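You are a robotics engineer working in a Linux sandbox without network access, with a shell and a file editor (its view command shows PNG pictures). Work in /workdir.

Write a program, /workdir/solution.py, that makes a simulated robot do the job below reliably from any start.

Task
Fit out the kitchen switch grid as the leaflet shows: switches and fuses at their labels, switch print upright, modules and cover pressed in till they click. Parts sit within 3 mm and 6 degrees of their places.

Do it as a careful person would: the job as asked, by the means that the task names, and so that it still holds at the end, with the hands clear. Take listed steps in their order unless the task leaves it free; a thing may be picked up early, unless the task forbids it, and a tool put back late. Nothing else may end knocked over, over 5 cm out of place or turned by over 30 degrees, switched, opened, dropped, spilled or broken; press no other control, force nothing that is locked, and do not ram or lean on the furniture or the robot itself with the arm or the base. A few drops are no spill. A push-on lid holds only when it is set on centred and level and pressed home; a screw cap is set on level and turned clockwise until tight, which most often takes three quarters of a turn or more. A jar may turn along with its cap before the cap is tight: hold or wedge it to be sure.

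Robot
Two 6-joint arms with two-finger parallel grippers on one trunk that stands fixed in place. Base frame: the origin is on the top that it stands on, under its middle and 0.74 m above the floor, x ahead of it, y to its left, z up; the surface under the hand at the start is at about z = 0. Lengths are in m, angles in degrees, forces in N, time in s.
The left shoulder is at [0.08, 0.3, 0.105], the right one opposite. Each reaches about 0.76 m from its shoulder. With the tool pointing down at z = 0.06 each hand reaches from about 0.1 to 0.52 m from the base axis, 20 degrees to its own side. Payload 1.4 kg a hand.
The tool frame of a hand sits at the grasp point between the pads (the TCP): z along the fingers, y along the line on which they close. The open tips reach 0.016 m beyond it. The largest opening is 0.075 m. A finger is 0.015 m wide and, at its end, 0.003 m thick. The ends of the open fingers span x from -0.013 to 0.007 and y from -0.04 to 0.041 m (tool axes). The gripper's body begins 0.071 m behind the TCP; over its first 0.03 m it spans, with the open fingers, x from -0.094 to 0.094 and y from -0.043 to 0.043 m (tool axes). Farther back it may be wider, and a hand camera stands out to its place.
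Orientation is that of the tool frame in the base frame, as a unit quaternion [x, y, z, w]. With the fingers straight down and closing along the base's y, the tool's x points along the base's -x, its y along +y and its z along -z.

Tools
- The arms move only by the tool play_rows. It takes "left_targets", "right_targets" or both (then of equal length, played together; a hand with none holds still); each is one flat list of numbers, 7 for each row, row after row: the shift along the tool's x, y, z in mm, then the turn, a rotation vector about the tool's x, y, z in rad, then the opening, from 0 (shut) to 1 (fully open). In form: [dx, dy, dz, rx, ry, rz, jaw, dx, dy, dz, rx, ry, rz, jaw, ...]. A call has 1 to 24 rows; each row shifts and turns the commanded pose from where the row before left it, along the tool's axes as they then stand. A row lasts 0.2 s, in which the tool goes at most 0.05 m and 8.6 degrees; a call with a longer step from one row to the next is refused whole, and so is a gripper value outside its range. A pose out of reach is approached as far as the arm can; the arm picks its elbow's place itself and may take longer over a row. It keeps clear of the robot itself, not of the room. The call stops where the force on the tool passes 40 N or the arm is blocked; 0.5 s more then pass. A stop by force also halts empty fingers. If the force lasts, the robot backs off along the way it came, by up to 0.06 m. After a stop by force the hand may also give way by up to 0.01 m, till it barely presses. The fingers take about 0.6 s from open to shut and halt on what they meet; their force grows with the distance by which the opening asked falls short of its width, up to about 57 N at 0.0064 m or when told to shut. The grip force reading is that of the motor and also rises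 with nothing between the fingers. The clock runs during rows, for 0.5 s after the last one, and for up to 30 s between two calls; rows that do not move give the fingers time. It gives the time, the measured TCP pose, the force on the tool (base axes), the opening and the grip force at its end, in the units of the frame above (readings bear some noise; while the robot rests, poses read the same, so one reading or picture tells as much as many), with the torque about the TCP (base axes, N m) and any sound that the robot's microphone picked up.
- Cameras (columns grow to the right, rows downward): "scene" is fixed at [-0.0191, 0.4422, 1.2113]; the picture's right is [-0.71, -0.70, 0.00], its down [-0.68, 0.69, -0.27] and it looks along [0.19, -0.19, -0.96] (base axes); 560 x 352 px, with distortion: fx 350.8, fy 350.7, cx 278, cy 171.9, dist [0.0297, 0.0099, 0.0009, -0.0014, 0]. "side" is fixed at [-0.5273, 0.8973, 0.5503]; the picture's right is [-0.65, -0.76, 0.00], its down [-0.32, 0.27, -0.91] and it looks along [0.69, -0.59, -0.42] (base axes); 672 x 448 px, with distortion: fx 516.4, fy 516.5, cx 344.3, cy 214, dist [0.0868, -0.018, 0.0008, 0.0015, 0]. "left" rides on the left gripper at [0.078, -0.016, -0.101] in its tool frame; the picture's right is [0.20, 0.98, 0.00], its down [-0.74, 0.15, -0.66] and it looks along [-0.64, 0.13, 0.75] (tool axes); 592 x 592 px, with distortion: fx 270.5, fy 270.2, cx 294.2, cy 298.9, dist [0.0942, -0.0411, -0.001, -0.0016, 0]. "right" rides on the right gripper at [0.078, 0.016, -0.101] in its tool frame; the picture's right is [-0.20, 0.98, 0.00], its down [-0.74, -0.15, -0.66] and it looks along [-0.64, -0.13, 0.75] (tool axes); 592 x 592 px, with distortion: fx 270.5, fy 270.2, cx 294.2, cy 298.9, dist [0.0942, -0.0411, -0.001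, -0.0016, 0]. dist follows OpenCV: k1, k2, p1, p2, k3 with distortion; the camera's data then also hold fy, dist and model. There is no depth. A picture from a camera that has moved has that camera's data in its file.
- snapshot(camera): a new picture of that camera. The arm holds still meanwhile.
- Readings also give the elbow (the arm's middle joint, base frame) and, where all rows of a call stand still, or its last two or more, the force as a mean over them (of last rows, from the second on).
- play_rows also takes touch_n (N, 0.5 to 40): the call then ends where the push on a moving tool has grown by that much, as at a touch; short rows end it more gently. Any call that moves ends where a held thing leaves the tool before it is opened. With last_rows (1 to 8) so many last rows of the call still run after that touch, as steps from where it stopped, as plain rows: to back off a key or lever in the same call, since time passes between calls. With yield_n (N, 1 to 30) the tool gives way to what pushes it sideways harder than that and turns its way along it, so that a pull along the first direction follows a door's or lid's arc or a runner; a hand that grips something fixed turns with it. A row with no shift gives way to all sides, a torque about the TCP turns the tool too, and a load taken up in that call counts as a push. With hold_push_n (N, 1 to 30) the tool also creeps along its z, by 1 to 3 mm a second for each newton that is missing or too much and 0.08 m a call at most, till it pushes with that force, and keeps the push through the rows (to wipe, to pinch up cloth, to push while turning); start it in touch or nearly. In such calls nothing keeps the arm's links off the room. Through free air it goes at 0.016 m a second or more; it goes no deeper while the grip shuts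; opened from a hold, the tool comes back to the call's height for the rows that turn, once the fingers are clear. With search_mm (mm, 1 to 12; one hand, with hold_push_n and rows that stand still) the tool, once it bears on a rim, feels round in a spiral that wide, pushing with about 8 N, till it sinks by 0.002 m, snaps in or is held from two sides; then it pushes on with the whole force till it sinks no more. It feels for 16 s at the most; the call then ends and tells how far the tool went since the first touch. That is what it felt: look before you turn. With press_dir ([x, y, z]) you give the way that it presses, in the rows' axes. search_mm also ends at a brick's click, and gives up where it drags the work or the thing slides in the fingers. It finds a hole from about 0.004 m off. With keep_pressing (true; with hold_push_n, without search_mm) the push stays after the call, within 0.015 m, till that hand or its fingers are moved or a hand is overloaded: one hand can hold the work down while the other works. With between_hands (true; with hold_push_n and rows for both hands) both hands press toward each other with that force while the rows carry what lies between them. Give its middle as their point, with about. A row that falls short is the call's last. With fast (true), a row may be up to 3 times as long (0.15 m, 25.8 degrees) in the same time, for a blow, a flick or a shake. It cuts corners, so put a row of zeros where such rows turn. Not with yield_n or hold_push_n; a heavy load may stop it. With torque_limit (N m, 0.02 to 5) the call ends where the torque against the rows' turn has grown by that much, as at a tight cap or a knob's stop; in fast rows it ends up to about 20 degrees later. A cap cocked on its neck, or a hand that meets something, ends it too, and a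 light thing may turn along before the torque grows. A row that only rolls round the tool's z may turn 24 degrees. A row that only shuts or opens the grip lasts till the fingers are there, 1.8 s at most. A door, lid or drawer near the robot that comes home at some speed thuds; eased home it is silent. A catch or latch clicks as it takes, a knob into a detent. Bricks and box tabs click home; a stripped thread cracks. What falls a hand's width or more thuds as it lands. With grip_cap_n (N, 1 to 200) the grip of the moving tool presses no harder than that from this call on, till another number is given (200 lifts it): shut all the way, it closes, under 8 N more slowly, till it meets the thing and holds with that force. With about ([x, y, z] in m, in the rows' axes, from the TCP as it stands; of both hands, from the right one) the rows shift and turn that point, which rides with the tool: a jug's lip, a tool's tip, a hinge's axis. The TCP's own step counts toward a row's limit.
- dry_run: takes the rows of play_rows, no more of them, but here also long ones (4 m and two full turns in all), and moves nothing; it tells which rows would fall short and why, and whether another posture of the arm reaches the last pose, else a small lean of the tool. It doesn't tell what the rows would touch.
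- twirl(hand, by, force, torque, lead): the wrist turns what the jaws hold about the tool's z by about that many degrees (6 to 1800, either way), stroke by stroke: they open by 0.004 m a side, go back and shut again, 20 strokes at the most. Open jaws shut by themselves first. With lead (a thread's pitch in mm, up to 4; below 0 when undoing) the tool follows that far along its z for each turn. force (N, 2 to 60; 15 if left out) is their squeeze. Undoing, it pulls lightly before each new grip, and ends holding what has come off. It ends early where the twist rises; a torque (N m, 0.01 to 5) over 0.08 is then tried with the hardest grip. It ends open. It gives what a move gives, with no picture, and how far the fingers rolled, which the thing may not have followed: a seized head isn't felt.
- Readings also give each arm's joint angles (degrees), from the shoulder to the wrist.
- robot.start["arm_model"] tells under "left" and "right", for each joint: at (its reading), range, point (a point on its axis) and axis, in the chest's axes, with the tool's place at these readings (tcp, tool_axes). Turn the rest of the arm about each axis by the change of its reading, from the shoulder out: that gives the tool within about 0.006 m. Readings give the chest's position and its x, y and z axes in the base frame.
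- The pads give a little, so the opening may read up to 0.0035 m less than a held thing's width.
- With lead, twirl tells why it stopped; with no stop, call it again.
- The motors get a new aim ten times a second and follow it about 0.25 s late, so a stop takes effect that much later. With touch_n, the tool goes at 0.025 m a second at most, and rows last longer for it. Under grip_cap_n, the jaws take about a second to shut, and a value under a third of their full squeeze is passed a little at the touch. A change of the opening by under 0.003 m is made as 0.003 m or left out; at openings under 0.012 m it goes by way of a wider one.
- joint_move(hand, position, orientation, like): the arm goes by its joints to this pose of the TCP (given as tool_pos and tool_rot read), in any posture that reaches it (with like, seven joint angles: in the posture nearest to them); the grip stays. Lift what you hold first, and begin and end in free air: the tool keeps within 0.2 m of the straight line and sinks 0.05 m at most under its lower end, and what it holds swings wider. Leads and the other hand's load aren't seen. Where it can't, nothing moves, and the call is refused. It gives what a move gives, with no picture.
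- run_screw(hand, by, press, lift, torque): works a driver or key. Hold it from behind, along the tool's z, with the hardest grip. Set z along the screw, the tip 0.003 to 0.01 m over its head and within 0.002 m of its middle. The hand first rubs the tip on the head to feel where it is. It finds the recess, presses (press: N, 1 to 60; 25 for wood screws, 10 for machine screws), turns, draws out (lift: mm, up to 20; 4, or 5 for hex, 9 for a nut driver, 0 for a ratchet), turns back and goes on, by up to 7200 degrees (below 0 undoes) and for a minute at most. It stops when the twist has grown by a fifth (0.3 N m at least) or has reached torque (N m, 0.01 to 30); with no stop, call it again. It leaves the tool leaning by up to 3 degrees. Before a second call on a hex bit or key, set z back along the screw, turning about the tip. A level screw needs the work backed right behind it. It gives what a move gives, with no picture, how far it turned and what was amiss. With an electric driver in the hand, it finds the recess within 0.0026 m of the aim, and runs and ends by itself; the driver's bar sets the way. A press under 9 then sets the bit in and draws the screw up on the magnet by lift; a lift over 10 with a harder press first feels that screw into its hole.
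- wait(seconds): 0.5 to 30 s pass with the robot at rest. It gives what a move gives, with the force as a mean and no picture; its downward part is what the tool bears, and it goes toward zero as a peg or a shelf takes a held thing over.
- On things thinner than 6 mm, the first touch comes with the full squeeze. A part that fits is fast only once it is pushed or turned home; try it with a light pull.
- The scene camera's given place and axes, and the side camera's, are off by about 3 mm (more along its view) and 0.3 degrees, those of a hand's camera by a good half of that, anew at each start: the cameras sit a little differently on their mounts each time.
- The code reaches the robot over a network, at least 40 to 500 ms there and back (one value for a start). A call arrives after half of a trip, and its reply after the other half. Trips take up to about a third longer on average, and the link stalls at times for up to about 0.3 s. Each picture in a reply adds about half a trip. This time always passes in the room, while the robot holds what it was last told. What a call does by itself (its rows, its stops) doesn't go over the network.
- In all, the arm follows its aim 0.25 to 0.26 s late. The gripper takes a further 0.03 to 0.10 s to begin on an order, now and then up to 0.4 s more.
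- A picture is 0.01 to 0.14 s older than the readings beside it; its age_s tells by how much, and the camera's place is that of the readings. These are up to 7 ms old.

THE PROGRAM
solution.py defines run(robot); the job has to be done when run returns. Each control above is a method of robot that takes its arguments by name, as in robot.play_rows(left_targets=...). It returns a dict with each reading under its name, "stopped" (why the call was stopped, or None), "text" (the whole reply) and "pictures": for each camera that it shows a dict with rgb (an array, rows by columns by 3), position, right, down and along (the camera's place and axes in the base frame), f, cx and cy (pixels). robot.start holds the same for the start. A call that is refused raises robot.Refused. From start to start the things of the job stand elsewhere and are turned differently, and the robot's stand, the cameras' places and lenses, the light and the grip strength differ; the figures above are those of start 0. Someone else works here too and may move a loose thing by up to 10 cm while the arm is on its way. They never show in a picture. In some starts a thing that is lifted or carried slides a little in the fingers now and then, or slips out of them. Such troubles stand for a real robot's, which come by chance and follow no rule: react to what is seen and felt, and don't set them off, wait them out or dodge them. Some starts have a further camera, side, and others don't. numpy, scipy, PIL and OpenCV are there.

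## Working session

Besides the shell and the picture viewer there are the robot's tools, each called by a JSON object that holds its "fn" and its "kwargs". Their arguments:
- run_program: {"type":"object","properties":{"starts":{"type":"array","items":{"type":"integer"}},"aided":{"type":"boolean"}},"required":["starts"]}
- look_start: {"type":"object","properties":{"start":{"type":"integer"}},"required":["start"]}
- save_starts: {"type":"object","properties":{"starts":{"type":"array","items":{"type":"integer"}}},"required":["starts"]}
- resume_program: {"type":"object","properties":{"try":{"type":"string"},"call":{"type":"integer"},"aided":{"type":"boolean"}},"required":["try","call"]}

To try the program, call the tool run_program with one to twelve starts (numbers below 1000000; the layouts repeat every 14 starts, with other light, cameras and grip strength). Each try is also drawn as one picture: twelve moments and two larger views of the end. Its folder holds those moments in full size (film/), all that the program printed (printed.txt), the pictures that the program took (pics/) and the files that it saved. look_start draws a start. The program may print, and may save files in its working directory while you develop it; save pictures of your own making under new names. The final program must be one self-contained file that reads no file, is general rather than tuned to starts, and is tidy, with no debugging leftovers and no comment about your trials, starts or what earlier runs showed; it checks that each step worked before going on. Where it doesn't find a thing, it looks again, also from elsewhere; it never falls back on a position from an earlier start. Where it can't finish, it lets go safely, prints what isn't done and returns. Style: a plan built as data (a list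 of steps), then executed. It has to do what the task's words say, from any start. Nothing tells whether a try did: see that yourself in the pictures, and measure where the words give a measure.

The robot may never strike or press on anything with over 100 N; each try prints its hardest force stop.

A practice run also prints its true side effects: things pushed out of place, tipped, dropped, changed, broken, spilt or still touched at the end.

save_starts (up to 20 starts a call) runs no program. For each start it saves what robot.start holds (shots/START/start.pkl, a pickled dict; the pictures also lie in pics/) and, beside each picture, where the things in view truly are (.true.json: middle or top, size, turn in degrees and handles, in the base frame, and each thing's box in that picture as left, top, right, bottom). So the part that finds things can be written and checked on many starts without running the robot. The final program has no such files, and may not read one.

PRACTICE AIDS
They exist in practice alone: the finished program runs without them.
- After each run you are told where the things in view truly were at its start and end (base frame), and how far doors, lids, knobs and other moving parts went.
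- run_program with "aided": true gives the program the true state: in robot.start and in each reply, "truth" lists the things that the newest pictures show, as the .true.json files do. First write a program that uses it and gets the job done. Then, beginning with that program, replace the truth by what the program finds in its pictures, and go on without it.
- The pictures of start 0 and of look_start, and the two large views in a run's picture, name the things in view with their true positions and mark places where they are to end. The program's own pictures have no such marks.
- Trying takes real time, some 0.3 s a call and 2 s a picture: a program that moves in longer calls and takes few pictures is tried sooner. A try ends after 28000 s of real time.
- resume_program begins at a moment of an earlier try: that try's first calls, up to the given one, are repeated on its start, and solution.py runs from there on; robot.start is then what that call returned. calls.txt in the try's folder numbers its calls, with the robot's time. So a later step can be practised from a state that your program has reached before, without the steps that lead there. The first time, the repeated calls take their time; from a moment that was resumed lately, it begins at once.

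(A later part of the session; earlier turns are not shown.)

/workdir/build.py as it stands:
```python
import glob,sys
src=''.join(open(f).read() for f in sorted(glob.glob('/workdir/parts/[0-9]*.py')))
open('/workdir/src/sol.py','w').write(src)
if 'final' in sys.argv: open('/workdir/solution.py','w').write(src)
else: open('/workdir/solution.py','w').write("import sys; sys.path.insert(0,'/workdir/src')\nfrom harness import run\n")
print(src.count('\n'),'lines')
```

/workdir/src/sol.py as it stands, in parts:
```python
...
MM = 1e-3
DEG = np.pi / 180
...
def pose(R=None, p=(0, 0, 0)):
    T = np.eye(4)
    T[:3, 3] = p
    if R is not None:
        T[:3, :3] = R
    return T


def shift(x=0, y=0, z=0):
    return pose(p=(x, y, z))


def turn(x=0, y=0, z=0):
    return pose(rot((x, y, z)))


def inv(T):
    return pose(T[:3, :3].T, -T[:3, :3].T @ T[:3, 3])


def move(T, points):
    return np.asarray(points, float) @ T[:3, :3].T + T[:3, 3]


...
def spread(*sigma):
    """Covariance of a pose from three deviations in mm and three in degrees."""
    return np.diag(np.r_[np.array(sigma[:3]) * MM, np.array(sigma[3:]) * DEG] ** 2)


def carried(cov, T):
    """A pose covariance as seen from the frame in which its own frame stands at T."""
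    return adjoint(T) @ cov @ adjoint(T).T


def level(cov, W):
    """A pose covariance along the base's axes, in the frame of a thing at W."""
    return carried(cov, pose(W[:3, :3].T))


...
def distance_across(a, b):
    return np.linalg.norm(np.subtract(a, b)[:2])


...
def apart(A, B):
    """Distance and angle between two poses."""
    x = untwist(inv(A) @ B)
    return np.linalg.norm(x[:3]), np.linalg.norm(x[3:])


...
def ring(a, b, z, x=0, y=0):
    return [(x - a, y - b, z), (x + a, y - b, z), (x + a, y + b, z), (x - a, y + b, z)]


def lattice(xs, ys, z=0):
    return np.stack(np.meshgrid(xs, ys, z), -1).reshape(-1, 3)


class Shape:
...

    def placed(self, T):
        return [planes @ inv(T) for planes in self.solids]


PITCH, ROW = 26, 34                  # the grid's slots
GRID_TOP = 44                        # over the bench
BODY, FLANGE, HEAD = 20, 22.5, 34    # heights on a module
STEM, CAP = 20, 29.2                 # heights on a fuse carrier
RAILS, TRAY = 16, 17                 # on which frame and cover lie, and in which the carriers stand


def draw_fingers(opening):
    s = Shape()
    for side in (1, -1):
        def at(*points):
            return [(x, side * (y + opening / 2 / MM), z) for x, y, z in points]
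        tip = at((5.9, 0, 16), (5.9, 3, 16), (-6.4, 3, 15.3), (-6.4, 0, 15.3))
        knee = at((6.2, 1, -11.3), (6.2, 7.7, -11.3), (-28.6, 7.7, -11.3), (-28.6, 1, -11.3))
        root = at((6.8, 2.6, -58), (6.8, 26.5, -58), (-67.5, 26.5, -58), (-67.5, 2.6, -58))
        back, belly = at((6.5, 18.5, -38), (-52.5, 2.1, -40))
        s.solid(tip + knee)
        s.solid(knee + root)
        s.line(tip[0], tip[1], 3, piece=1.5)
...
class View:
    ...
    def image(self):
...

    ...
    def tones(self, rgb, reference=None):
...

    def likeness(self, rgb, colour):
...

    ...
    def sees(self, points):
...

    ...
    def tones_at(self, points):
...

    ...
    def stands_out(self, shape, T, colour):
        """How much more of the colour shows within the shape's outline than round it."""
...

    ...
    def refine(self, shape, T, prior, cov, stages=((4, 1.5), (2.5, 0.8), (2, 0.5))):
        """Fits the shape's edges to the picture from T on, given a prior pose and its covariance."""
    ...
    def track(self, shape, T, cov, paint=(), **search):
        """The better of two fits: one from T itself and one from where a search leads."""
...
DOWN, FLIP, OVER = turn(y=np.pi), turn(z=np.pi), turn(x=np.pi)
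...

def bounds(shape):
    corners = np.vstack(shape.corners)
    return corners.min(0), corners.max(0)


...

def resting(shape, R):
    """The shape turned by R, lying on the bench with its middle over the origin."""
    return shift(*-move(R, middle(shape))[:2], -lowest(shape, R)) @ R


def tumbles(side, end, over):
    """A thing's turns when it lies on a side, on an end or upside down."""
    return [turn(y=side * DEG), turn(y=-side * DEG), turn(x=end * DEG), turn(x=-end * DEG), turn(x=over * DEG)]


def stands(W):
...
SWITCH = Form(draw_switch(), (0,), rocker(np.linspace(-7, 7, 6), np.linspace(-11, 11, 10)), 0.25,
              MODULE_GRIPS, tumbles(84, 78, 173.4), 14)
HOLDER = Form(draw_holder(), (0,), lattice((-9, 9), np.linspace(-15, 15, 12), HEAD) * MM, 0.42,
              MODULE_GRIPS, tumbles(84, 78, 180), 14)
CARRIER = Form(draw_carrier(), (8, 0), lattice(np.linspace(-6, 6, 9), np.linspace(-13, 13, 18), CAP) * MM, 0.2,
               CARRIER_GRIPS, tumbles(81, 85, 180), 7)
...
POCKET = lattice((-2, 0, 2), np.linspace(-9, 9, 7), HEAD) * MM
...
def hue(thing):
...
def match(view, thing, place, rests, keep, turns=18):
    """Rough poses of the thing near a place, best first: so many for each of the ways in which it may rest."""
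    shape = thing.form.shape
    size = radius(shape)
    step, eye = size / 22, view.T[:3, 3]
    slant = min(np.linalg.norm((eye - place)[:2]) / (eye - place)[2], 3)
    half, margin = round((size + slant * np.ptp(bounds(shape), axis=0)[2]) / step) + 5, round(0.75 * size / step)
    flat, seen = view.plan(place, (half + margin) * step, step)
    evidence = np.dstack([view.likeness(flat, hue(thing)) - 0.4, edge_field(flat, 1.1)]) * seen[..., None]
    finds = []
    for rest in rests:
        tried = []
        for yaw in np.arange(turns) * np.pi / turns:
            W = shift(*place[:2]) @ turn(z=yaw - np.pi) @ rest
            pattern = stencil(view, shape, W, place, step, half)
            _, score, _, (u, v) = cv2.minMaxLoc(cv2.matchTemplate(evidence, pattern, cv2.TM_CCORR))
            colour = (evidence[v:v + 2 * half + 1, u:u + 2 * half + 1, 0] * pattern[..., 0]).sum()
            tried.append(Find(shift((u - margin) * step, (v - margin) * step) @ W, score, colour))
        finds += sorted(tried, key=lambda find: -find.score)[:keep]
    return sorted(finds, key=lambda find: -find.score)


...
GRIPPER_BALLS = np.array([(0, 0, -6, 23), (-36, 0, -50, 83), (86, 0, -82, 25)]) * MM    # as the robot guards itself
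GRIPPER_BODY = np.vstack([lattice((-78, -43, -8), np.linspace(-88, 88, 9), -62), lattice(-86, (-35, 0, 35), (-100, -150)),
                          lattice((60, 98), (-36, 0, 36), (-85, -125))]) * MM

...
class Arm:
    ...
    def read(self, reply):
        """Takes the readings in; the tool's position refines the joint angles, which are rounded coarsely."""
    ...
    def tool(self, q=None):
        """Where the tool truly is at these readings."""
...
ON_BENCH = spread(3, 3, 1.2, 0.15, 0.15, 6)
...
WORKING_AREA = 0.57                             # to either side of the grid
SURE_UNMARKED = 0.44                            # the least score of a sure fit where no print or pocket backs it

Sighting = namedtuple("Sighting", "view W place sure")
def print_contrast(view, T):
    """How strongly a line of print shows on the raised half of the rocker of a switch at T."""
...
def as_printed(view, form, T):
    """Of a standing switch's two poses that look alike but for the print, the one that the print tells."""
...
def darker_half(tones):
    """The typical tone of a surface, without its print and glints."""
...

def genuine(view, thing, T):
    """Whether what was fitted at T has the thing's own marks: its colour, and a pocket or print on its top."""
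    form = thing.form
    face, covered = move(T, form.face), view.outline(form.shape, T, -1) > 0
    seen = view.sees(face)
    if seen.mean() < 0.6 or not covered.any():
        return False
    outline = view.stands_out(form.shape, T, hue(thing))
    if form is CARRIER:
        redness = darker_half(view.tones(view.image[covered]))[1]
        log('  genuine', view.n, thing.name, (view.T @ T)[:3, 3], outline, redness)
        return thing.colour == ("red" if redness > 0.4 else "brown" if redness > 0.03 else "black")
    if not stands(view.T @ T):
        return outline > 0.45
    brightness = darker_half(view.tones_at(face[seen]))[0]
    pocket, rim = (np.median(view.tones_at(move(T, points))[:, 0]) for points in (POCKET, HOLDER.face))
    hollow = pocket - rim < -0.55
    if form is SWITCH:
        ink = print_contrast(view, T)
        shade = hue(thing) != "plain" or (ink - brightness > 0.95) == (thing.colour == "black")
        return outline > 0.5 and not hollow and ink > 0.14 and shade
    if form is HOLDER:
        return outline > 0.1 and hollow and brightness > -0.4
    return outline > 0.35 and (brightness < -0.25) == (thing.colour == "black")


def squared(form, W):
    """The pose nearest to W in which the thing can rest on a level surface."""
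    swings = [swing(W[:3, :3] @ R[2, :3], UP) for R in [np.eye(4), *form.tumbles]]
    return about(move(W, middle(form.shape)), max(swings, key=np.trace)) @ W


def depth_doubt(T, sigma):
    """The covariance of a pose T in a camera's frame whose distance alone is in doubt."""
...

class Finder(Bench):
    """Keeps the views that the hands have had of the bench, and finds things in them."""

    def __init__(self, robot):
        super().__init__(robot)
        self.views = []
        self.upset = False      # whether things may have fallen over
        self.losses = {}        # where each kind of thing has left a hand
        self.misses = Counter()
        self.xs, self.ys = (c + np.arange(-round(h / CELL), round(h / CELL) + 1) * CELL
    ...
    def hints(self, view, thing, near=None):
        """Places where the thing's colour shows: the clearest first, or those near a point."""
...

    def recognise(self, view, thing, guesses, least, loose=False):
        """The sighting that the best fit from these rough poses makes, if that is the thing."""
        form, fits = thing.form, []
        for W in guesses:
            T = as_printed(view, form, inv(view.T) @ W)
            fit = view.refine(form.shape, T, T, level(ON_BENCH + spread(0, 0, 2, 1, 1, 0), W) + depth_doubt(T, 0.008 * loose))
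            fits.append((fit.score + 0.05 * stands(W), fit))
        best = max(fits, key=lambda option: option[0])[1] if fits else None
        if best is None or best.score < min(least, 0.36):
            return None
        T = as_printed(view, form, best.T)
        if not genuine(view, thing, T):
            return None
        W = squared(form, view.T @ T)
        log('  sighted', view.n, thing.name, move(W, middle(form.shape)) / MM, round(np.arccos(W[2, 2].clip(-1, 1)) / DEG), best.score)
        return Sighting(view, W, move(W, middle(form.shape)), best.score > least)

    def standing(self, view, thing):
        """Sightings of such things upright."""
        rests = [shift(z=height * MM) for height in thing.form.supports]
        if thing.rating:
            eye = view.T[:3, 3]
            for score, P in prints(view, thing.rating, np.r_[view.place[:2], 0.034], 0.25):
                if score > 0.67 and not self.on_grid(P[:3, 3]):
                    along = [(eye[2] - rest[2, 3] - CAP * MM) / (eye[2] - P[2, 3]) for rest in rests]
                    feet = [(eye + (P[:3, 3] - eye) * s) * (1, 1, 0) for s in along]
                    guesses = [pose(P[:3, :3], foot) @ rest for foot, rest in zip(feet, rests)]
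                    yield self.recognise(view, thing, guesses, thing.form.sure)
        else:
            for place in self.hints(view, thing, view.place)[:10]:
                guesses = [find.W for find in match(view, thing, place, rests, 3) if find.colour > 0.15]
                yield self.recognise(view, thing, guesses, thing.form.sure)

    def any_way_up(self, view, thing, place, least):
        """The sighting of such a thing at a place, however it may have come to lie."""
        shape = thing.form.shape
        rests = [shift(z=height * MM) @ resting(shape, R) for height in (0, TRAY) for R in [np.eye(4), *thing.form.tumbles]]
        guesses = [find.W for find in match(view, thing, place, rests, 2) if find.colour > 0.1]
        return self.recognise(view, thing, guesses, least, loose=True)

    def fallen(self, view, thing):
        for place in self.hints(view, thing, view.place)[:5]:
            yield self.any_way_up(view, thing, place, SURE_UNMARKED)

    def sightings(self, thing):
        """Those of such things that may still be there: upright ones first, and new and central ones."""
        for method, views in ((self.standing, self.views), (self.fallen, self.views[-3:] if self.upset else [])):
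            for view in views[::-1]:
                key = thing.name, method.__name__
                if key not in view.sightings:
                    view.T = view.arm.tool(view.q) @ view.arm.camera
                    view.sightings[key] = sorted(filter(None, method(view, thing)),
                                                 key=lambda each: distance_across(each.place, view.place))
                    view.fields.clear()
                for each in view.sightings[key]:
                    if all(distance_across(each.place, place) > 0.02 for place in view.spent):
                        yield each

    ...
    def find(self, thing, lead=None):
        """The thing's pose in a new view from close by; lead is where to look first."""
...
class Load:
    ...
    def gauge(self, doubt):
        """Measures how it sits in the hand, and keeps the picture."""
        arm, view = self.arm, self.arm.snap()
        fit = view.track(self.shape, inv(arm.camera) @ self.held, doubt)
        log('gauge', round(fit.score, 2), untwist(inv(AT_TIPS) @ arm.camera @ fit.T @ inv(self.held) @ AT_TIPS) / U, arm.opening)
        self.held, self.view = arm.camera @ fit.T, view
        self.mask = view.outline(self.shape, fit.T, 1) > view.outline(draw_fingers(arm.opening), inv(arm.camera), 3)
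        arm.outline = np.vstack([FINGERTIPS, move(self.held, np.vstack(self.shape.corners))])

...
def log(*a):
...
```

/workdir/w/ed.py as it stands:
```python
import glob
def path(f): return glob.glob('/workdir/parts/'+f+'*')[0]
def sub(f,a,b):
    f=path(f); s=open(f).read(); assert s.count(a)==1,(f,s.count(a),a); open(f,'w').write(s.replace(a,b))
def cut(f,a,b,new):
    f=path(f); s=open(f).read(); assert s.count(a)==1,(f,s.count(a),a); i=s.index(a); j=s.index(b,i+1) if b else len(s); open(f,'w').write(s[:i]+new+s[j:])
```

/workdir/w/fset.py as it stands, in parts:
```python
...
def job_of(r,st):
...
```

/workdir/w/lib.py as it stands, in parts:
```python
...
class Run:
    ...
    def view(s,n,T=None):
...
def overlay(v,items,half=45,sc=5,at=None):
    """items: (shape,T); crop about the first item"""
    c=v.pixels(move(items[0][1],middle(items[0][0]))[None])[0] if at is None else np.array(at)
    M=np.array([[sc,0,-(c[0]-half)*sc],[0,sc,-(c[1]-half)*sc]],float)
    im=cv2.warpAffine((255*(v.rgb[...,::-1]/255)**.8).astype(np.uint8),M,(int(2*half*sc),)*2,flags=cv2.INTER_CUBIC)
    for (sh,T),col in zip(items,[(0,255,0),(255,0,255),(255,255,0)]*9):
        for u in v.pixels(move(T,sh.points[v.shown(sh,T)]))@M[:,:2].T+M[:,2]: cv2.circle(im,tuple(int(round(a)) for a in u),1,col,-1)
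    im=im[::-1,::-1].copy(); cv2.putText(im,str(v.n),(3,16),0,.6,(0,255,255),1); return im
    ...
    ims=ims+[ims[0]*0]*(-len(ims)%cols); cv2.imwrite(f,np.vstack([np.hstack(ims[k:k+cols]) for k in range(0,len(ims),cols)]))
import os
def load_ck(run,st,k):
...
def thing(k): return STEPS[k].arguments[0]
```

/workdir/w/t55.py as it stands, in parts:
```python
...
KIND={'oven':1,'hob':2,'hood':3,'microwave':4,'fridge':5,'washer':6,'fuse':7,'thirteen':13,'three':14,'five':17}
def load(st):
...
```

```bash
cd /workdir/w && cat > e3.py <<'EOF'
from ed import *
# shapes: cached measures
sub('20','''    def placed(self, T):
        return [planes @ inv(T) for planes in self.solids]
''','''    def placed(self, T):
        return [planes @ inv(T) for planes in self.solids]

    @cached_property
    def hull(self):
        return np.vstack(self.corners)

    @cached_property
    def middle(self):
        return (self.hull.min(0) + self.hull.max(0)) / 2

    @cached_property
    def radius(self):
        return np.linalg.norm(np.ptp(self.hull[:, :2], axis=0)) / 2

    @cached_property
    def top(self):
        return self.hull[:, 2].max()

    def lowest(self, W):
        return move(W, self.hull)[:, 2].min()
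''')
cut('40','def bounds(shape):','def resting(','')
import re,glob
for f in glob.glob('/workdir/parts/*.py'):
    s=open(f).read()
    s=re.sub(r'bounds\(([a-z.]*shape)\)\[1\]\[2\]',r'\1.top',s)
    s=s.replace('np.ptp(bounds(shape), axis=0)[2]','shape.top')
    s=re.sub(r'(?<![.\w])(middle|radius)\(([a-z.]*shape)\)',r'\2.\1',s)
    s=re.sub(r'(?<![.\w])lowest\(([a-z.]*shape), ',r'\1.lowest(',s)
    s=s.replace('np.vstack(self.shape.corners)','self.shape.hull')
    open(f,'w').write(s)
sub('40','''    return [turn(y=side * DEG), turn(y=-side * DEG), turn(x=end * DEG), turn(x=-end * DEG), turn(x=over * DEG)]''',
'''    turns = [turn(y=side * DEG), turn(y=-side * DEG), turn(x=end * DEG), turn(x=-end * DEG), turn(x=over * DEG)]
    return turns + [FLIP @ turns[-1]] * (over < 180)''')
sub('50','''GRIPPER_BODY = np.vstack([lattice((-78, -43, -8), np.linspace(-88, 88, 9), -62), lattice(-86, (-35, 0, 35), (-100, -150)),
                          lattice((60, 98), (-36, 0, 36), (-85, -125))]) * MM''','''GRIPPER_BODY = np.vstack([lattice((-78, -43, -8), np.linspace(-88, 88, 9), -62), lattice(-95, (-43, 0, 43), (-62, -100)),
                          lattice(-86, (-35, 0, 35), -150), lattice((60, 98), (-36, 0, 36), (-85, -125))]) * MM''')

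# finder
sub('65','''SURE_UNMARKED = 0.44                            # the least score of a sure fit where no print or pocket backs it
''','''SURE_LYING = 0.55                               # the least merit of a sure fit where no print or pocket backs it
''')
cut('65','def genuine(','def squared(','''def shade(view, shape, T):
    """Black, grey or white: how the lit side of the shape at T compares with the wood round it."""
    inside, around = view.outline(shape, T, -1) > 0, view.image[view.outline(shape, T, 14) > view.outline(shape, T, 2)]
    wood = np.r_[view.tones(around)[view.likeness(around, "wood") > 0.3, 0], 0]
    contrast = np.percentile(view.tones(view.image[inside])[:, 0], 80) - np.percentile(wood, 70)
    return "black" if contrast < -0.42 else "grey" if contrast < 0.17 else "white"


def genuine(view, thing, T):
    """Whether what was fitted at T has the thing's own marks: its colour, and a pocket or print on its top."""
    form = thing.form
    face, covered = move(T, form.face), view.outline(form.shape, T, -1) > 0
    seen = view.sees(face)
    if seen.mean() < 0.6 or not covered.any():
        return False
    outline = view.stands_out(form.shape, T, hue(thing))
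    if form is CARRIER:
        redness = darker_half(view.tones(view.image[covered]))[1]
        return thing.colour == ("red" if redness > 0.4 else "brown" if redness > 0.03 else "black")
    if not stands(view.T @ T):
        return outline > 0.55 and (hue(thing) != "plain" or shade(view, form.shape, T) == thing.colour)
    brightness = darker_half(view.tones_at(face[seen]))[0]
    pocket, rim = (np.median(view.tones_at(move(T, points))[:, 0]) for points in (POCKET, HOLDER.face))
    hollow = pocket - rim < -0.55
    if form is SWITCH:
        ink = print_contrast(view, T)
        dark = hue(thing) != "plain" or (ink - brightness > 0.95) == (thing.colour == "black")
        return outline > 0.5 and not hollow and ink > 0.14 and dark
    if form is HOLDER:
        return outline > 0.1 and hollow and brightness > -0.4
    return outline > 0.35 and (brightness < -0.25) == (thing.colour == "black")


def merit(view, thing, fit):
    """How well a fit backs that the thing is there: it is sure from 1 on."""
    if stands(view.T @ fit.T):
        return fit.score / thing.form.sure
    return (fit.score + 0.3 * view.stands_out(thing.form.shape, fit.T, hue(thing))) / SURE_LYING


''')
cut('65','class Finder(Bench):','    """Keeps the views','''def fits_from(view, form, guesses, depth=0):
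    """The fits from these rough poses, the best first; depth is the doubt about their distance."""
    starts = [as_printed(view, form, inv(view.T) @ W) for W in guesses]
    doubts = [level(ON_BENCH + spread(0, 0, 2, 1, 1, 0), view.T @ T) + depth_doubt(T, depth) for T in starts]
    return sorted((view.refine(form.shape, T, T, doubt) for T, doubt in zip(starts, doubts)), key=lambda fit: -fit.score)


def any_way_up(view, thing, place):
    """Fits of the thing at a place, however it may have come to lie, the best first."""
    shape = thing.form.shape
    rests = [shift(z=height * MM) @ resting(shape, R) for height in (0, TRAY) for R in [np.eye(4), *thing.form.tumbles]]
    return fits_from(view, thing.form, [find.W for find in match(view, thing, place, rests, 3) if find.colour > 0.1], 0.008)


def recognise(view, thing, fits):
    """The sighting that the best of these fits makes, if that is the thing."""
    if not fits or merit(view, thing, fits[0]) < (1 if stands(view.T @ fits[0].T) else 0.85):
        return None
    form, T = thing.form, as_printed(view, thing.form, fits[0].T)
    if not genuine(view, thing, T):
        return None
    W = squared(form, view.T @ T)
    log('  sighted', view.n, thing.name, move(W, form.shape.middle) / MM, round(np.arccos(W[2, 2].clip(-1, 1)) / DEG), fits[0].score)
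    return Sighting(view, W, move(W, form.shape.middle), merit(view, thing, fits[0]) > 1)


def in_both(first, second, form, W, doubt):
    """Follows a pose from one view into another and back. Gives the second fit, with the mean of both scores."""
    shape = form.shape
    close = carried(level(spread(1.5, 1.5, 1, 0.3, 0.3, 1), W), shift(*shape.middle))
    wide = carried(level(doubt, W), shift(*shape.middle)) + depth_doubt(inv(first.T) @ W, 0.012)
    fit = second.track(shape, inv(second.T) @ W, wide)
    back = first.track(shape, inv(first.T) @ second.T @ fit.T, close, tries=100)
    return fit._replace(score=(fit.score + back.score) / 2)


class Finder(Bench):
''')
cut('65','    def recognise(self','    def standing(','')
sub('65','''                    guesses = [pose(P[:3, :3], foot) @ rest for foot, rest in zip(feet, rests)]
                    yield self.recognise(view, thing, guesses, thing.form.sure)''','''                    guesses = [pose(P[:3, :3], foot) @ rest for foot, rest in zip(feet, rests)]
                    yield recognise(view, thing, fits_from(view, thing.form, guesses))''')
sub('65','''                yield self.recognise(view, thing, guesses, thing.form.sure)
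''','''                yield recognise(view, thing, fits_from(view, thing.form, guesses))
''')
cut('65','    def any_way_up(self','    def sightings(','''    def fallen(self, view, thing):
        for place in self.hints(view, thing, view.place)[:5] if thing.form.tumbles else ():
            yield recognise(view, thing, any_way_up(view, thing, place))

''')
EOF
python e3.py; cd ..; python build.py; grep -n "bounds\|lowest\|middle(" src/sol.py | cut -c1-140; cd w; sed -i 's/middle(items\[0\]\[0\])/items[0][0].middle/' lib.py; cat >> lib.py <<'EOF'
middle=lambda s:s.middle; radius=lambda s:s.radius; lowest=lambda s,W:s.lowest(W)
EOF
cat > t67.py <<'EOF'
from fset import *
import re,time
def cls(W):
    u=W[2,:3]; a=np.abs(u).argmax(); return ['side','end','up' if u[2]>0 else 'over'][a]
def pairs():
    for r,st in ((23,20),(23,26)):
        job=job_of(r,st); steps=[(int(m[1]),int(m[2])) for m in (re.match(r'\[(\d+)\] === step (\d+)',l) for l in open(f'/workdir/runs/{r:03d}_start{st}/log.txt')) if m]
        for v in job.views: v.T=v.arm.tool(v.q)@v.arm.camera
        for a,b in zip(job.views,job.views[1:]):
            if a.place is b.place and a.spin!=b.spin and a.n>17:
                k=[k for n,k in steps if n<a.n][-1]
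                if 0<k<19: yield job,r,st,k,a.place,a,b,''
    for st in (5,8):
        job,data=t55.load(st)
        for k,place,n,views,truth in data:
            for v in views: v.T=v.arm.tool(v.q)@v.arm.camera
            for t in truth:
                kk=t55.KIND.get(t['name'].split()[0]); p=np.array(t['centre'])
                if kk and (t['tilt']>3 or kk==k) and all(v.sees(move(inv(v.T),move(shift(*p),ring(.02,.02,0)))).all() for v in views[:2]) and distance_across(p,place)<.1 and len(views)>1:
                    yield job,21,st,kk,p,views[0],views[1],f"TRUE {t['tilt']} low {t['foot_top_z'][0]}"
if __name__=='__main__':
  part=int(sys.argv[1])
  for i,(job,r,st,k,p,a,b,note) in enumerate(pairs()):
    if i%2!=part: continue
    th=thing(k); form=th.form; t0=time.time(); F=any_way_up(a,th,p); P=[]
    for f in F:
        W=squared(form,a.T@f.T)
        if all(apart(W,X)[1]>15*DEG for X in P) and len(P)<6: P.append(W)
    if not P: print(i,r,st,th.name,a.n,'none'); continue
    G=[in_both(a,b,form,W,spread(1.5,1.5,1,.3,.3,4)) for W in P]; g=max(G,key=lambda g:g.score); W=b.T@g.T
    A=[in_both(a,b,form,X,spread(3,3,2,12,12,6)) for X in (W,P[0])]; A=max(A,key=lambda g:g.score); WA=b.T@A.T
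    print(i,r,st,th.name[:7],a.n,' '.join(f'{cls(b.T@x.T)} {x.score:.2f}' for x in G[:4]),'=>',cls(W),f'low {form.shape.lowest(W)/MM:.0f} merit {merit(b,th,g):.2f} gen {genuine(b,th,as_printed(b,form,g.T))} | askew {A.score-g.score:+.2f} {apart(WA,squared(form,WA))[1]/DEG:.0f}d {cls(WA)}',note,f'{time.time()-t0:.0f}s',flush=True)
EOF
export OMP_NUM_THREADS=1; python t67.py 0 > o0.txt 2>&1 & python t67.py 1 > o1.txt 2>&1; wait; cat o0.txt o1.txt | sort -n
```

```text
2017 lines
174:    def middle(self):
185:    def lowest(self, W):
609:    return shift(*-move(R, shape.middle)[:2], -shape.lowest(R)) @ R
1454:            height = form.shape.lowest(found)
1522:    return shift(z=-form.shape.lowest(W)) @ W
                                     ~~~~~~~~~^^^^^^^^^
                                     ~~~~~~~~~^^^^^^^^^
             ~~~~~~~^^^^^^^^^^^^^^^^^^^^^^^^^^^^^^^^^^^^^^^^^^
             ~~~~~~~^^^^^^^^^^^^^^^^^^^^^^^^^^^^^^^^^^^^^^^^^^
             ~~~~~~~~^^^^
             ~~~~~~~~^^^^
           ~~~~~~~~~~~~~~~~~~~~~^^
           ~~~~~~~~~~~~~~~~~~~~~^^
    for i,(job,r,st,k,p,a,b,note) in enumerate(pairs()):
    for i,(job,r,st,k,p,a,b,note) in enumerate(pairs()):
    job,data=t55.load(st)
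    job,data=t55.load(st)
    old,data=load_pk(f'/workdir/runs/021_start{st}/drops.pkl')
    old,data=load_pk(f'/workdir/runs/021_start{st}/drops.pkl')
    return Un(open(f,'rb')).load()
    return Un(open(f,'rb')).load()
  File "/workdir/w/lib.py", line 39, in load_pk
  File "/workdir/w/lib.py", line 39, in load_pk
  File "/workdir/w/t55.py", line 5, in load
  File "/workdir/w/t55.py", line 5, in load
  File "/workdir/w/t67.py", line 14, in pairs
  File "/workdir/w/t67.py", line 14, in pairs
  File "/workdir/w/t67.py", line 23, in <module>
  File "/workdir/w/t67.py", line 23, in <module>
0 23 20 hob swi 36 up 0.54 over 0.43 side 0.31 over 0.36 => up low -1 merit 2.15 gen True | askew +0.01 2d up  2s
Traceback (most recent call last):
Traceback (most recent call last):
TypeError: Fit.__new__() missing 1 required positional argument: 'evidence'
TypeError: Fit.__new__() missing 1 required positional argument: 'evidence'
1 23 20 hood sw 68 up 0.47 over 0.29 end 0.28 end 0.20 => up low -1 merit 1.89 gen True | askew +0.01 1d up  2s
2 23 20 hood sw 163 over 0.27 over 0.32 up 0.26 end 0.19 => over low -14 merit 0.78 gen False | askew +0.14 15d over  2s
3 23 20 hood sw 207 over 0.39 over 0.41 up 0.41 end 0.25 => over low -4 merit 1.11 gen False | askew -0.01 14d over  2s
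4 23 20 oven sw 240 end 0.44 end 0.31 over 0.37 over 0.30 => end low -2 merit 1.42 gen True | askew +0.01 1d end  2s
5 23 20 oven sw 265 up 0.43 over 0.38 over 0.31 end 0.31 => up low -2 merit 1.73 gen True | askew +0.00 2d up  2s
6 23 20 hood sw 348 side 0.44 over 0.32 over 0.30 up 0.27 => side low -2 merit 1.26 gen True | askew +0.00 1d side  2s
7 23 20 hood sw 381 up 0.40 over 0.34 over 0.36 end 0.29 => up low 1 merit 1.61 gen True | askew +0.00 2d up  2s
8 23 20 microwa 419 up 0.51 over 0.37 over 0.35 end 0.34 => up low -0 merit 2.05 gen True | askew +0.01 1d up  2s
9 23 20 fridge  457 up 0.53 over 0.40 end 0.34 over 0.37 => up low -1 merit 2.11 gen True | askew -0.00 0d up  2s
10 23 20 washer  479 up 0.52 end 0.34 over 0.39 over 0.41 => up low -1 merit 2.10 gen True | askew +0.00 1d up  2s
11 23 20 fridge  508 up 0.51 over 0.35 over 0.36 side 0.27 => up low -1 merit 2.05 gen True | askew +0.00 2d up  2s
12 23 20 fuse mo 544 up 0.58 over 0.38 end 0.32 end 0.30 => up low 1 merit 1.38 gen True | askew -0.00 1d up  2s
13 23 20 fuse mo 586 up 0.58 up 0.58 over 0.42 end 0.32 => up low 2 merit 1.38 gen True | askew +0.01 1d up  2s
14 23 20 fuse mo 618 up 0.58 over 0.42 side 0.25 end 0.30 => up low 1 merit 1.38 gen True | askew -0.00 0d up  2s
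15 23 20 fuse mo 640 up 0.60 over 0.45 side 0.31 end 0.32 => up low 0 merit 1.43 gen True | askew +0.00 1d up  2s
16 23 20 fuse mo 677 up 0.62 over 0.45 side 0.31 side 0.31 => up low 1 merit 1.48 gen True | askew -0.00 1d up  2s
17 23 20 fuse mo 710 up 0.59 over 0.44 side 0.27 end 0.30 => up low 1 merit 1.40 gen True | askew -0.05 3d up  2s
18 23 20 fuse mo 743 up 0.53 over 0.43 end 0.24 end 0.25 => up low 1 merit 1.27 gen True | askew +0.00 1d up  2s
19 23 20 fuse mo 770 side 0.53 side 0.53 over 0.26 side 0.29 => side low -1 merit 1.50 gen True | askew +0.01 1d side  2s
20 23 20 fuse mo 801 up 0.60 over 0.44 side 0.29 end 0.21 => up low 1 merit 1.42 gen True | askew -0.00 2d up  2s
21 23 20 13 A fu 845 up 0.52 end 0.45 end 0.38 up 0.34 => up low 10 merit 2.58 gen True | askew +0.01 4d up  1s
22 23 20 3 A fus 864 up 0.56 end 0.42 end 0.34 up 0.30 => up low 8 merit 2.81 gen True | askew +0.01 2d up  1s
23 23 20 3 A fus 1027 up 0.55 end 0.38 end 0.34 end 0.33 => up low 8 merit 2.77 gen True | askew +0.02 2d up  1s
24 23 20 3 A fus 1055 side 0.66 over 0.37 end 0.36 side 0.39 => side low -0 merit 1.62 gen True | askew +0.00 1d side  1s
25 23 20 3 A fus 1080 up 0.61 up 0.61 over 0.37 end 0.37 => up low 2 merit 3.06 gen True | askew -0.00 1d up  1s
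26 23 20 13 A fu 1108 up 0.55 end 0.36 over 0.43 end 0.33 => up low 7 merit 2.75 gen True | askew +0.00 8d up  1s
27 23 20 13 A fu 1136 up 0.55 end 0.38 end 0.33 end 0.34 => up low 8 merit 2.75 gen True | askew +0.03 2d up  1s
28 23 20 5 A fus 1175 end 0.47 up 0.59 over 0.42 end 0.34 => up low 9 merit 2.96 gen True | askew +0.02 2d up  1s
29 23 20 13 A fu 1196 side 0.54 up 0.37 over 0.35 over 0.35 => side low -0 merit 1.18 gen True | askew +0.04 8d side  1s
30 23 20 5 A fus 1215 side 0.69 end 0.36 over 0.39 side 0.33 => side low -0 merit 1.73 gen True | askew +0.01 2d side  1s
31 23 20 5 A fus 1244 up 0.67 end 0.48 over 0.45 end 0.42 => up low 2 merit 3.33 gen True | askew +0.00 1d up  1s
32 23 20 13 A fu 1275 side 0.55 up 0.37 side 0.38 over 0.37 => side low 1 merit 1.22 gen True | askew +0.02 8d side  1s
33 23 20 13 A fu 1304 side 0.59 side 0.59 up 0.37 up 0.30 => side low -2 merit 1.38 gen True | askew -0.00 7d side  1s
34 23 20 13 A fu 1328 up 0.59 end 0.37 end 0.38 up 0.59 => up low 2 merit 2.97 gen True | askew -0.00 1d up  1s
35 23 26 hob swi 37 up 0.40 over 0.37 over 0.40 end 0.27 => up low -1 merit 1.60 gen True | askew +0.00 3d up  2s
36 23 26 hood sw 83 up 0.32 end 0.23 over 0.28 over 0.25 => up low -2 merit 1.28 gen True | askew +0.00 3d up  2s
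37 23 26 oven sw 104 over 0.49 over 0.41 up 0.33 up 0.32 => over low -5 merit 1.41 gen True | askew +0.03 2d over  2s
38 23 26 oven sw 176 over 0.49 over 0.41 up 0.33 up 0.32 => over low -5 merit 1.39 gen True | askew +0.03 2d over  2s
39 23 26 hood sw 220 over 0.38 over 0.40 up 0.40 end 0.25 => up low 2 merit 1.61 gen False | askew +0.01 16d over  2s
40 23 26 hood sw 222 up 0.37 over 0.33 over 0.30 up 0.31 => up low 2 merit 1.49 gen False | askew -0.01 1d up  2s
41 23 26 oven sw 245 over 0.48 over 0.41 up 0.32 up 0.33 => over low -6 merit 1.37 gen True | askew +0.03 2d over  2s
42 23 26 hood sw 331 over 0.41 over 0.36 up 0.41 end 0.24 => over low 9 merit 1.22 gen False | askew +0.02 4d over  2s
43 23 26 hood sw 333 up 0.38 over 0.31 over 0.32 up 0.30 => up low 2 merit 1.52 gen False | askew -0.01 11d up  2s
44 23 26 hood sw 415 over 0.41 over 0.37 up 0.40 end 0.20 => over low 9 merit 1.21 gen False | askew +0.01 7d over  2s
45 23 26 hood sw 566 over 0.42 over 0.37 up 0.41 end 0.24 => over low 9 merit 1.22 gen False | askew +0.02 4d over  2s
46 23 26 hood sw 568 up 0.39 over 0.32 over 0.33 up 0.33 => up low 2 merit 1.54 gen False | askew -0.04 11d up  2s
47 23 26 oven sw 638 over 0.34 over 0.44 up 0.30 end 0.23 => over low -7 merit 1.33 gen True | askew +0.03 13d over  2s
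48 23 26 oven sw 664 over 0.36 over 0.51 up 0.32 end 0.25 => over low -5 merit 1.46 gen True | askew +0.03 14d over  2s
49 23 26 oven sw 687 over 0.22 up 0.19 over 0.24 end 0.19 => over low -8 merit 0.87 gen True | askew -0.02 17d over  2s
50 23 26 oven sw 690 over 0.22 over 0.22 end 0.16 up 0.18 => over low -1 merit 0.71 gen True | askew +0.01 3d over  2s
51 23 26 oven sw 693 over 0.23 over 0.26 up 0.20 end 0.21 => over low 3 merit 0.93 gen True | askew +0.01 12d over  2s
52 23 26 hood sw 701 over 0.39 over 0.35 up 0.42 end 0.25 => up low 2 merit 1.69 gen False | askew +0.01 5d over  2s
53 23 26 hood sw 703 up 0.40 up 0.39 over 0.31 over 0.32 => up low 2 merit 1.59 gen False | askew -0.06 14d up  2s
54 23 26 oven sw 736 up 0.21 over 0.23 over 0.22 end 0.19 => over low -10 merit 0.70 gen False | askew -0.03 25d over  2s
55 23 26 oven sw 739 over 0.22 over 0.17 end 0.18 up 0.18 => over low -2 merit 0.78 gen True | askew +0.02 17d over  2s
56 23 26 oven sw 742 over 0.25 over 0.24 end 0.16 end 0.15 => over low 3 merit 0.91 gen True | askew +0.04 10d over  2s
57 23 26 oven sw 744 over 0.24 over 0.23 up 0.23 up 0.21 => over low 3 merit 0.93 gen True | askew +0.02 4d over  2s
```

```bash
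cd /workdir/w && sed -i 's/^import os$/import os\nsol.Fit.__new__.__defaults__=(0,)/' lib.py && sed -n '/^\[6[3-9][0-9]\]/p' ../runs/023_start26/log.txt | cut -c1-170 | grep -v errors; cd ..; python w/ov.py 23:26 656,679,687,690,736,739 3 2.5 180,130,420,370 raw
```

```text
[636]   sighted 636 oven switch [302.99 537.48  17.87] 173 0.4515
[638]   sighted 638 oven switch [301.16 539.11  16.29] 173 0.4915
[638]   sighted 638 oven switch [301.27 538.99  16.92] 173 0.4889
[641]   askew 0.4795 [-0.66  2.33  5.8  12.87 -1.78  0.56]
[641]   second 641 0.4795 -4.5179 [-0.66  2.33  5.8  12.87 -1.78  0.56]
[641] oven switch [0.3  0.54 0.03] -135.0202 None [ 0.1  -0.06 -0.99]
[641] relay 15.0301 ('left', 40, 0.020800000000000003, array([0.19, 0.55, 0.02]), array([ 0.69, -0.69,  0.21]))
[646]   measure part 646 0.49 [ 0.75  2.59 -5.36 -1.08  2.26 -0.81] ('at', array([299.42, 540.83,  34.68]), np.float64(-134.5))
[646] pick 0.008 2.8641
[648]   measure part 648 0.5 [ 1.03 -0.1  -0.45  0.25 -0.07  0.14] ('at', array([298.89, 540.18,  35.07]), np.float64(-134.6))
[648] pick 0.0042 0.5761
[651] opening 0.0202 [-1.5  0.3  1.4] [ 0.63  0.    1.05 -0.    0.01  0.  ]
[652] gauge 0.45 [ 1.3   0.01 -3.43 -0.21  0.68 -0.67] 0.0202
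[656] drift 0.2828
[659] set down [ 0.75  0.06 -0.48  0.21 -0.54 -0.17] [-0.6  0.9  4.8]
[664]   sighted 664 oven switch [223.1  518.31  21.91] 173 0.4874
[664]   sighted 664 oven switch [223.04 518.36  21.57] 173 0.487
[666]   askew 0.5221 [ 0.09  3.04 10.5  13.47 -1.62 -0.41]
[666]   second 666 0.5221 -7.2984 [ 0.09  3.04 10.5  13.47 -1.62 -0.41]
[666] oven switch [0.22 0.52 0.03] -133.8822 None [ 0.11 -0.06 -0.99]
[666] relay 14.983 ('left', 40, 0.020800000000000003, array([0.33, 0.49, 0.02]), array([ 0.69, -0.69,  0.21]))
[671]   measure part 671 0.39 [-0.26 -0.2  -3.86 -3.17  1.64 -0.59] ('at', array([221.57, 519.87,  34.13]), np.float64(-133.5))
[671] pick 0.0064 3.713
[675] opening 0.0202 [-0.3  0.4  1.2] [-0.67 -0.    0.2   0.   -0.02  0.  ]
[676] gauge 0.25 [-9.49 -0.09 -8.33 -0.43 23.45 -0.04] 0.0202
[679] drift 0.4472
[682] set down [-1.58 -4.77 -0.74  0.62 -0.14  0.66] [-1.9  1.8  9.2]
[687]   sighted 687 oven switch [348.19 477.08  21.45] 0 0.3073
[687]   sighted 687 oven switch [348.38 476.65  22.8 ] 0 0.3109
[690]   askew 0.2121 [  7.54   6.05  -1.46   9.29 -20.79  17.75]
[690]   second 690 0.1547 -2.9627 [-0.84  0.71 -2.05  0.    0.    4.99]
[693]   askew 0.2103 [  0.46  -2.33  -5.29 -21.61 -15.95  -4.79]
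[693]   second 693 0.1848 2.55 [-0.18  2.43 -2.05  0.    0.    1.32]
[695]   askew 0.2992 [-0.45 -0.67  5.85  1.61  1.14  3.74]
[695]   second 695 0.2832 6.3661 [-0.36 -1.08  4.32  0.    0.    3.82]
[695] oven switch [0.35 0.48 0.01] 46.5824 ('left', np.float64(4.9596636488402623e-05), 0) [ 0. -0.  1.]
[697]   measure part 697 0.17 [-0.18  0.88 -0.57  0.07  0.06 -1.25] 
[697] TROUBLE the oven switch is no longer where it was
[699] === step 3 t 1834.5 real 2305 fit the hood switch
```

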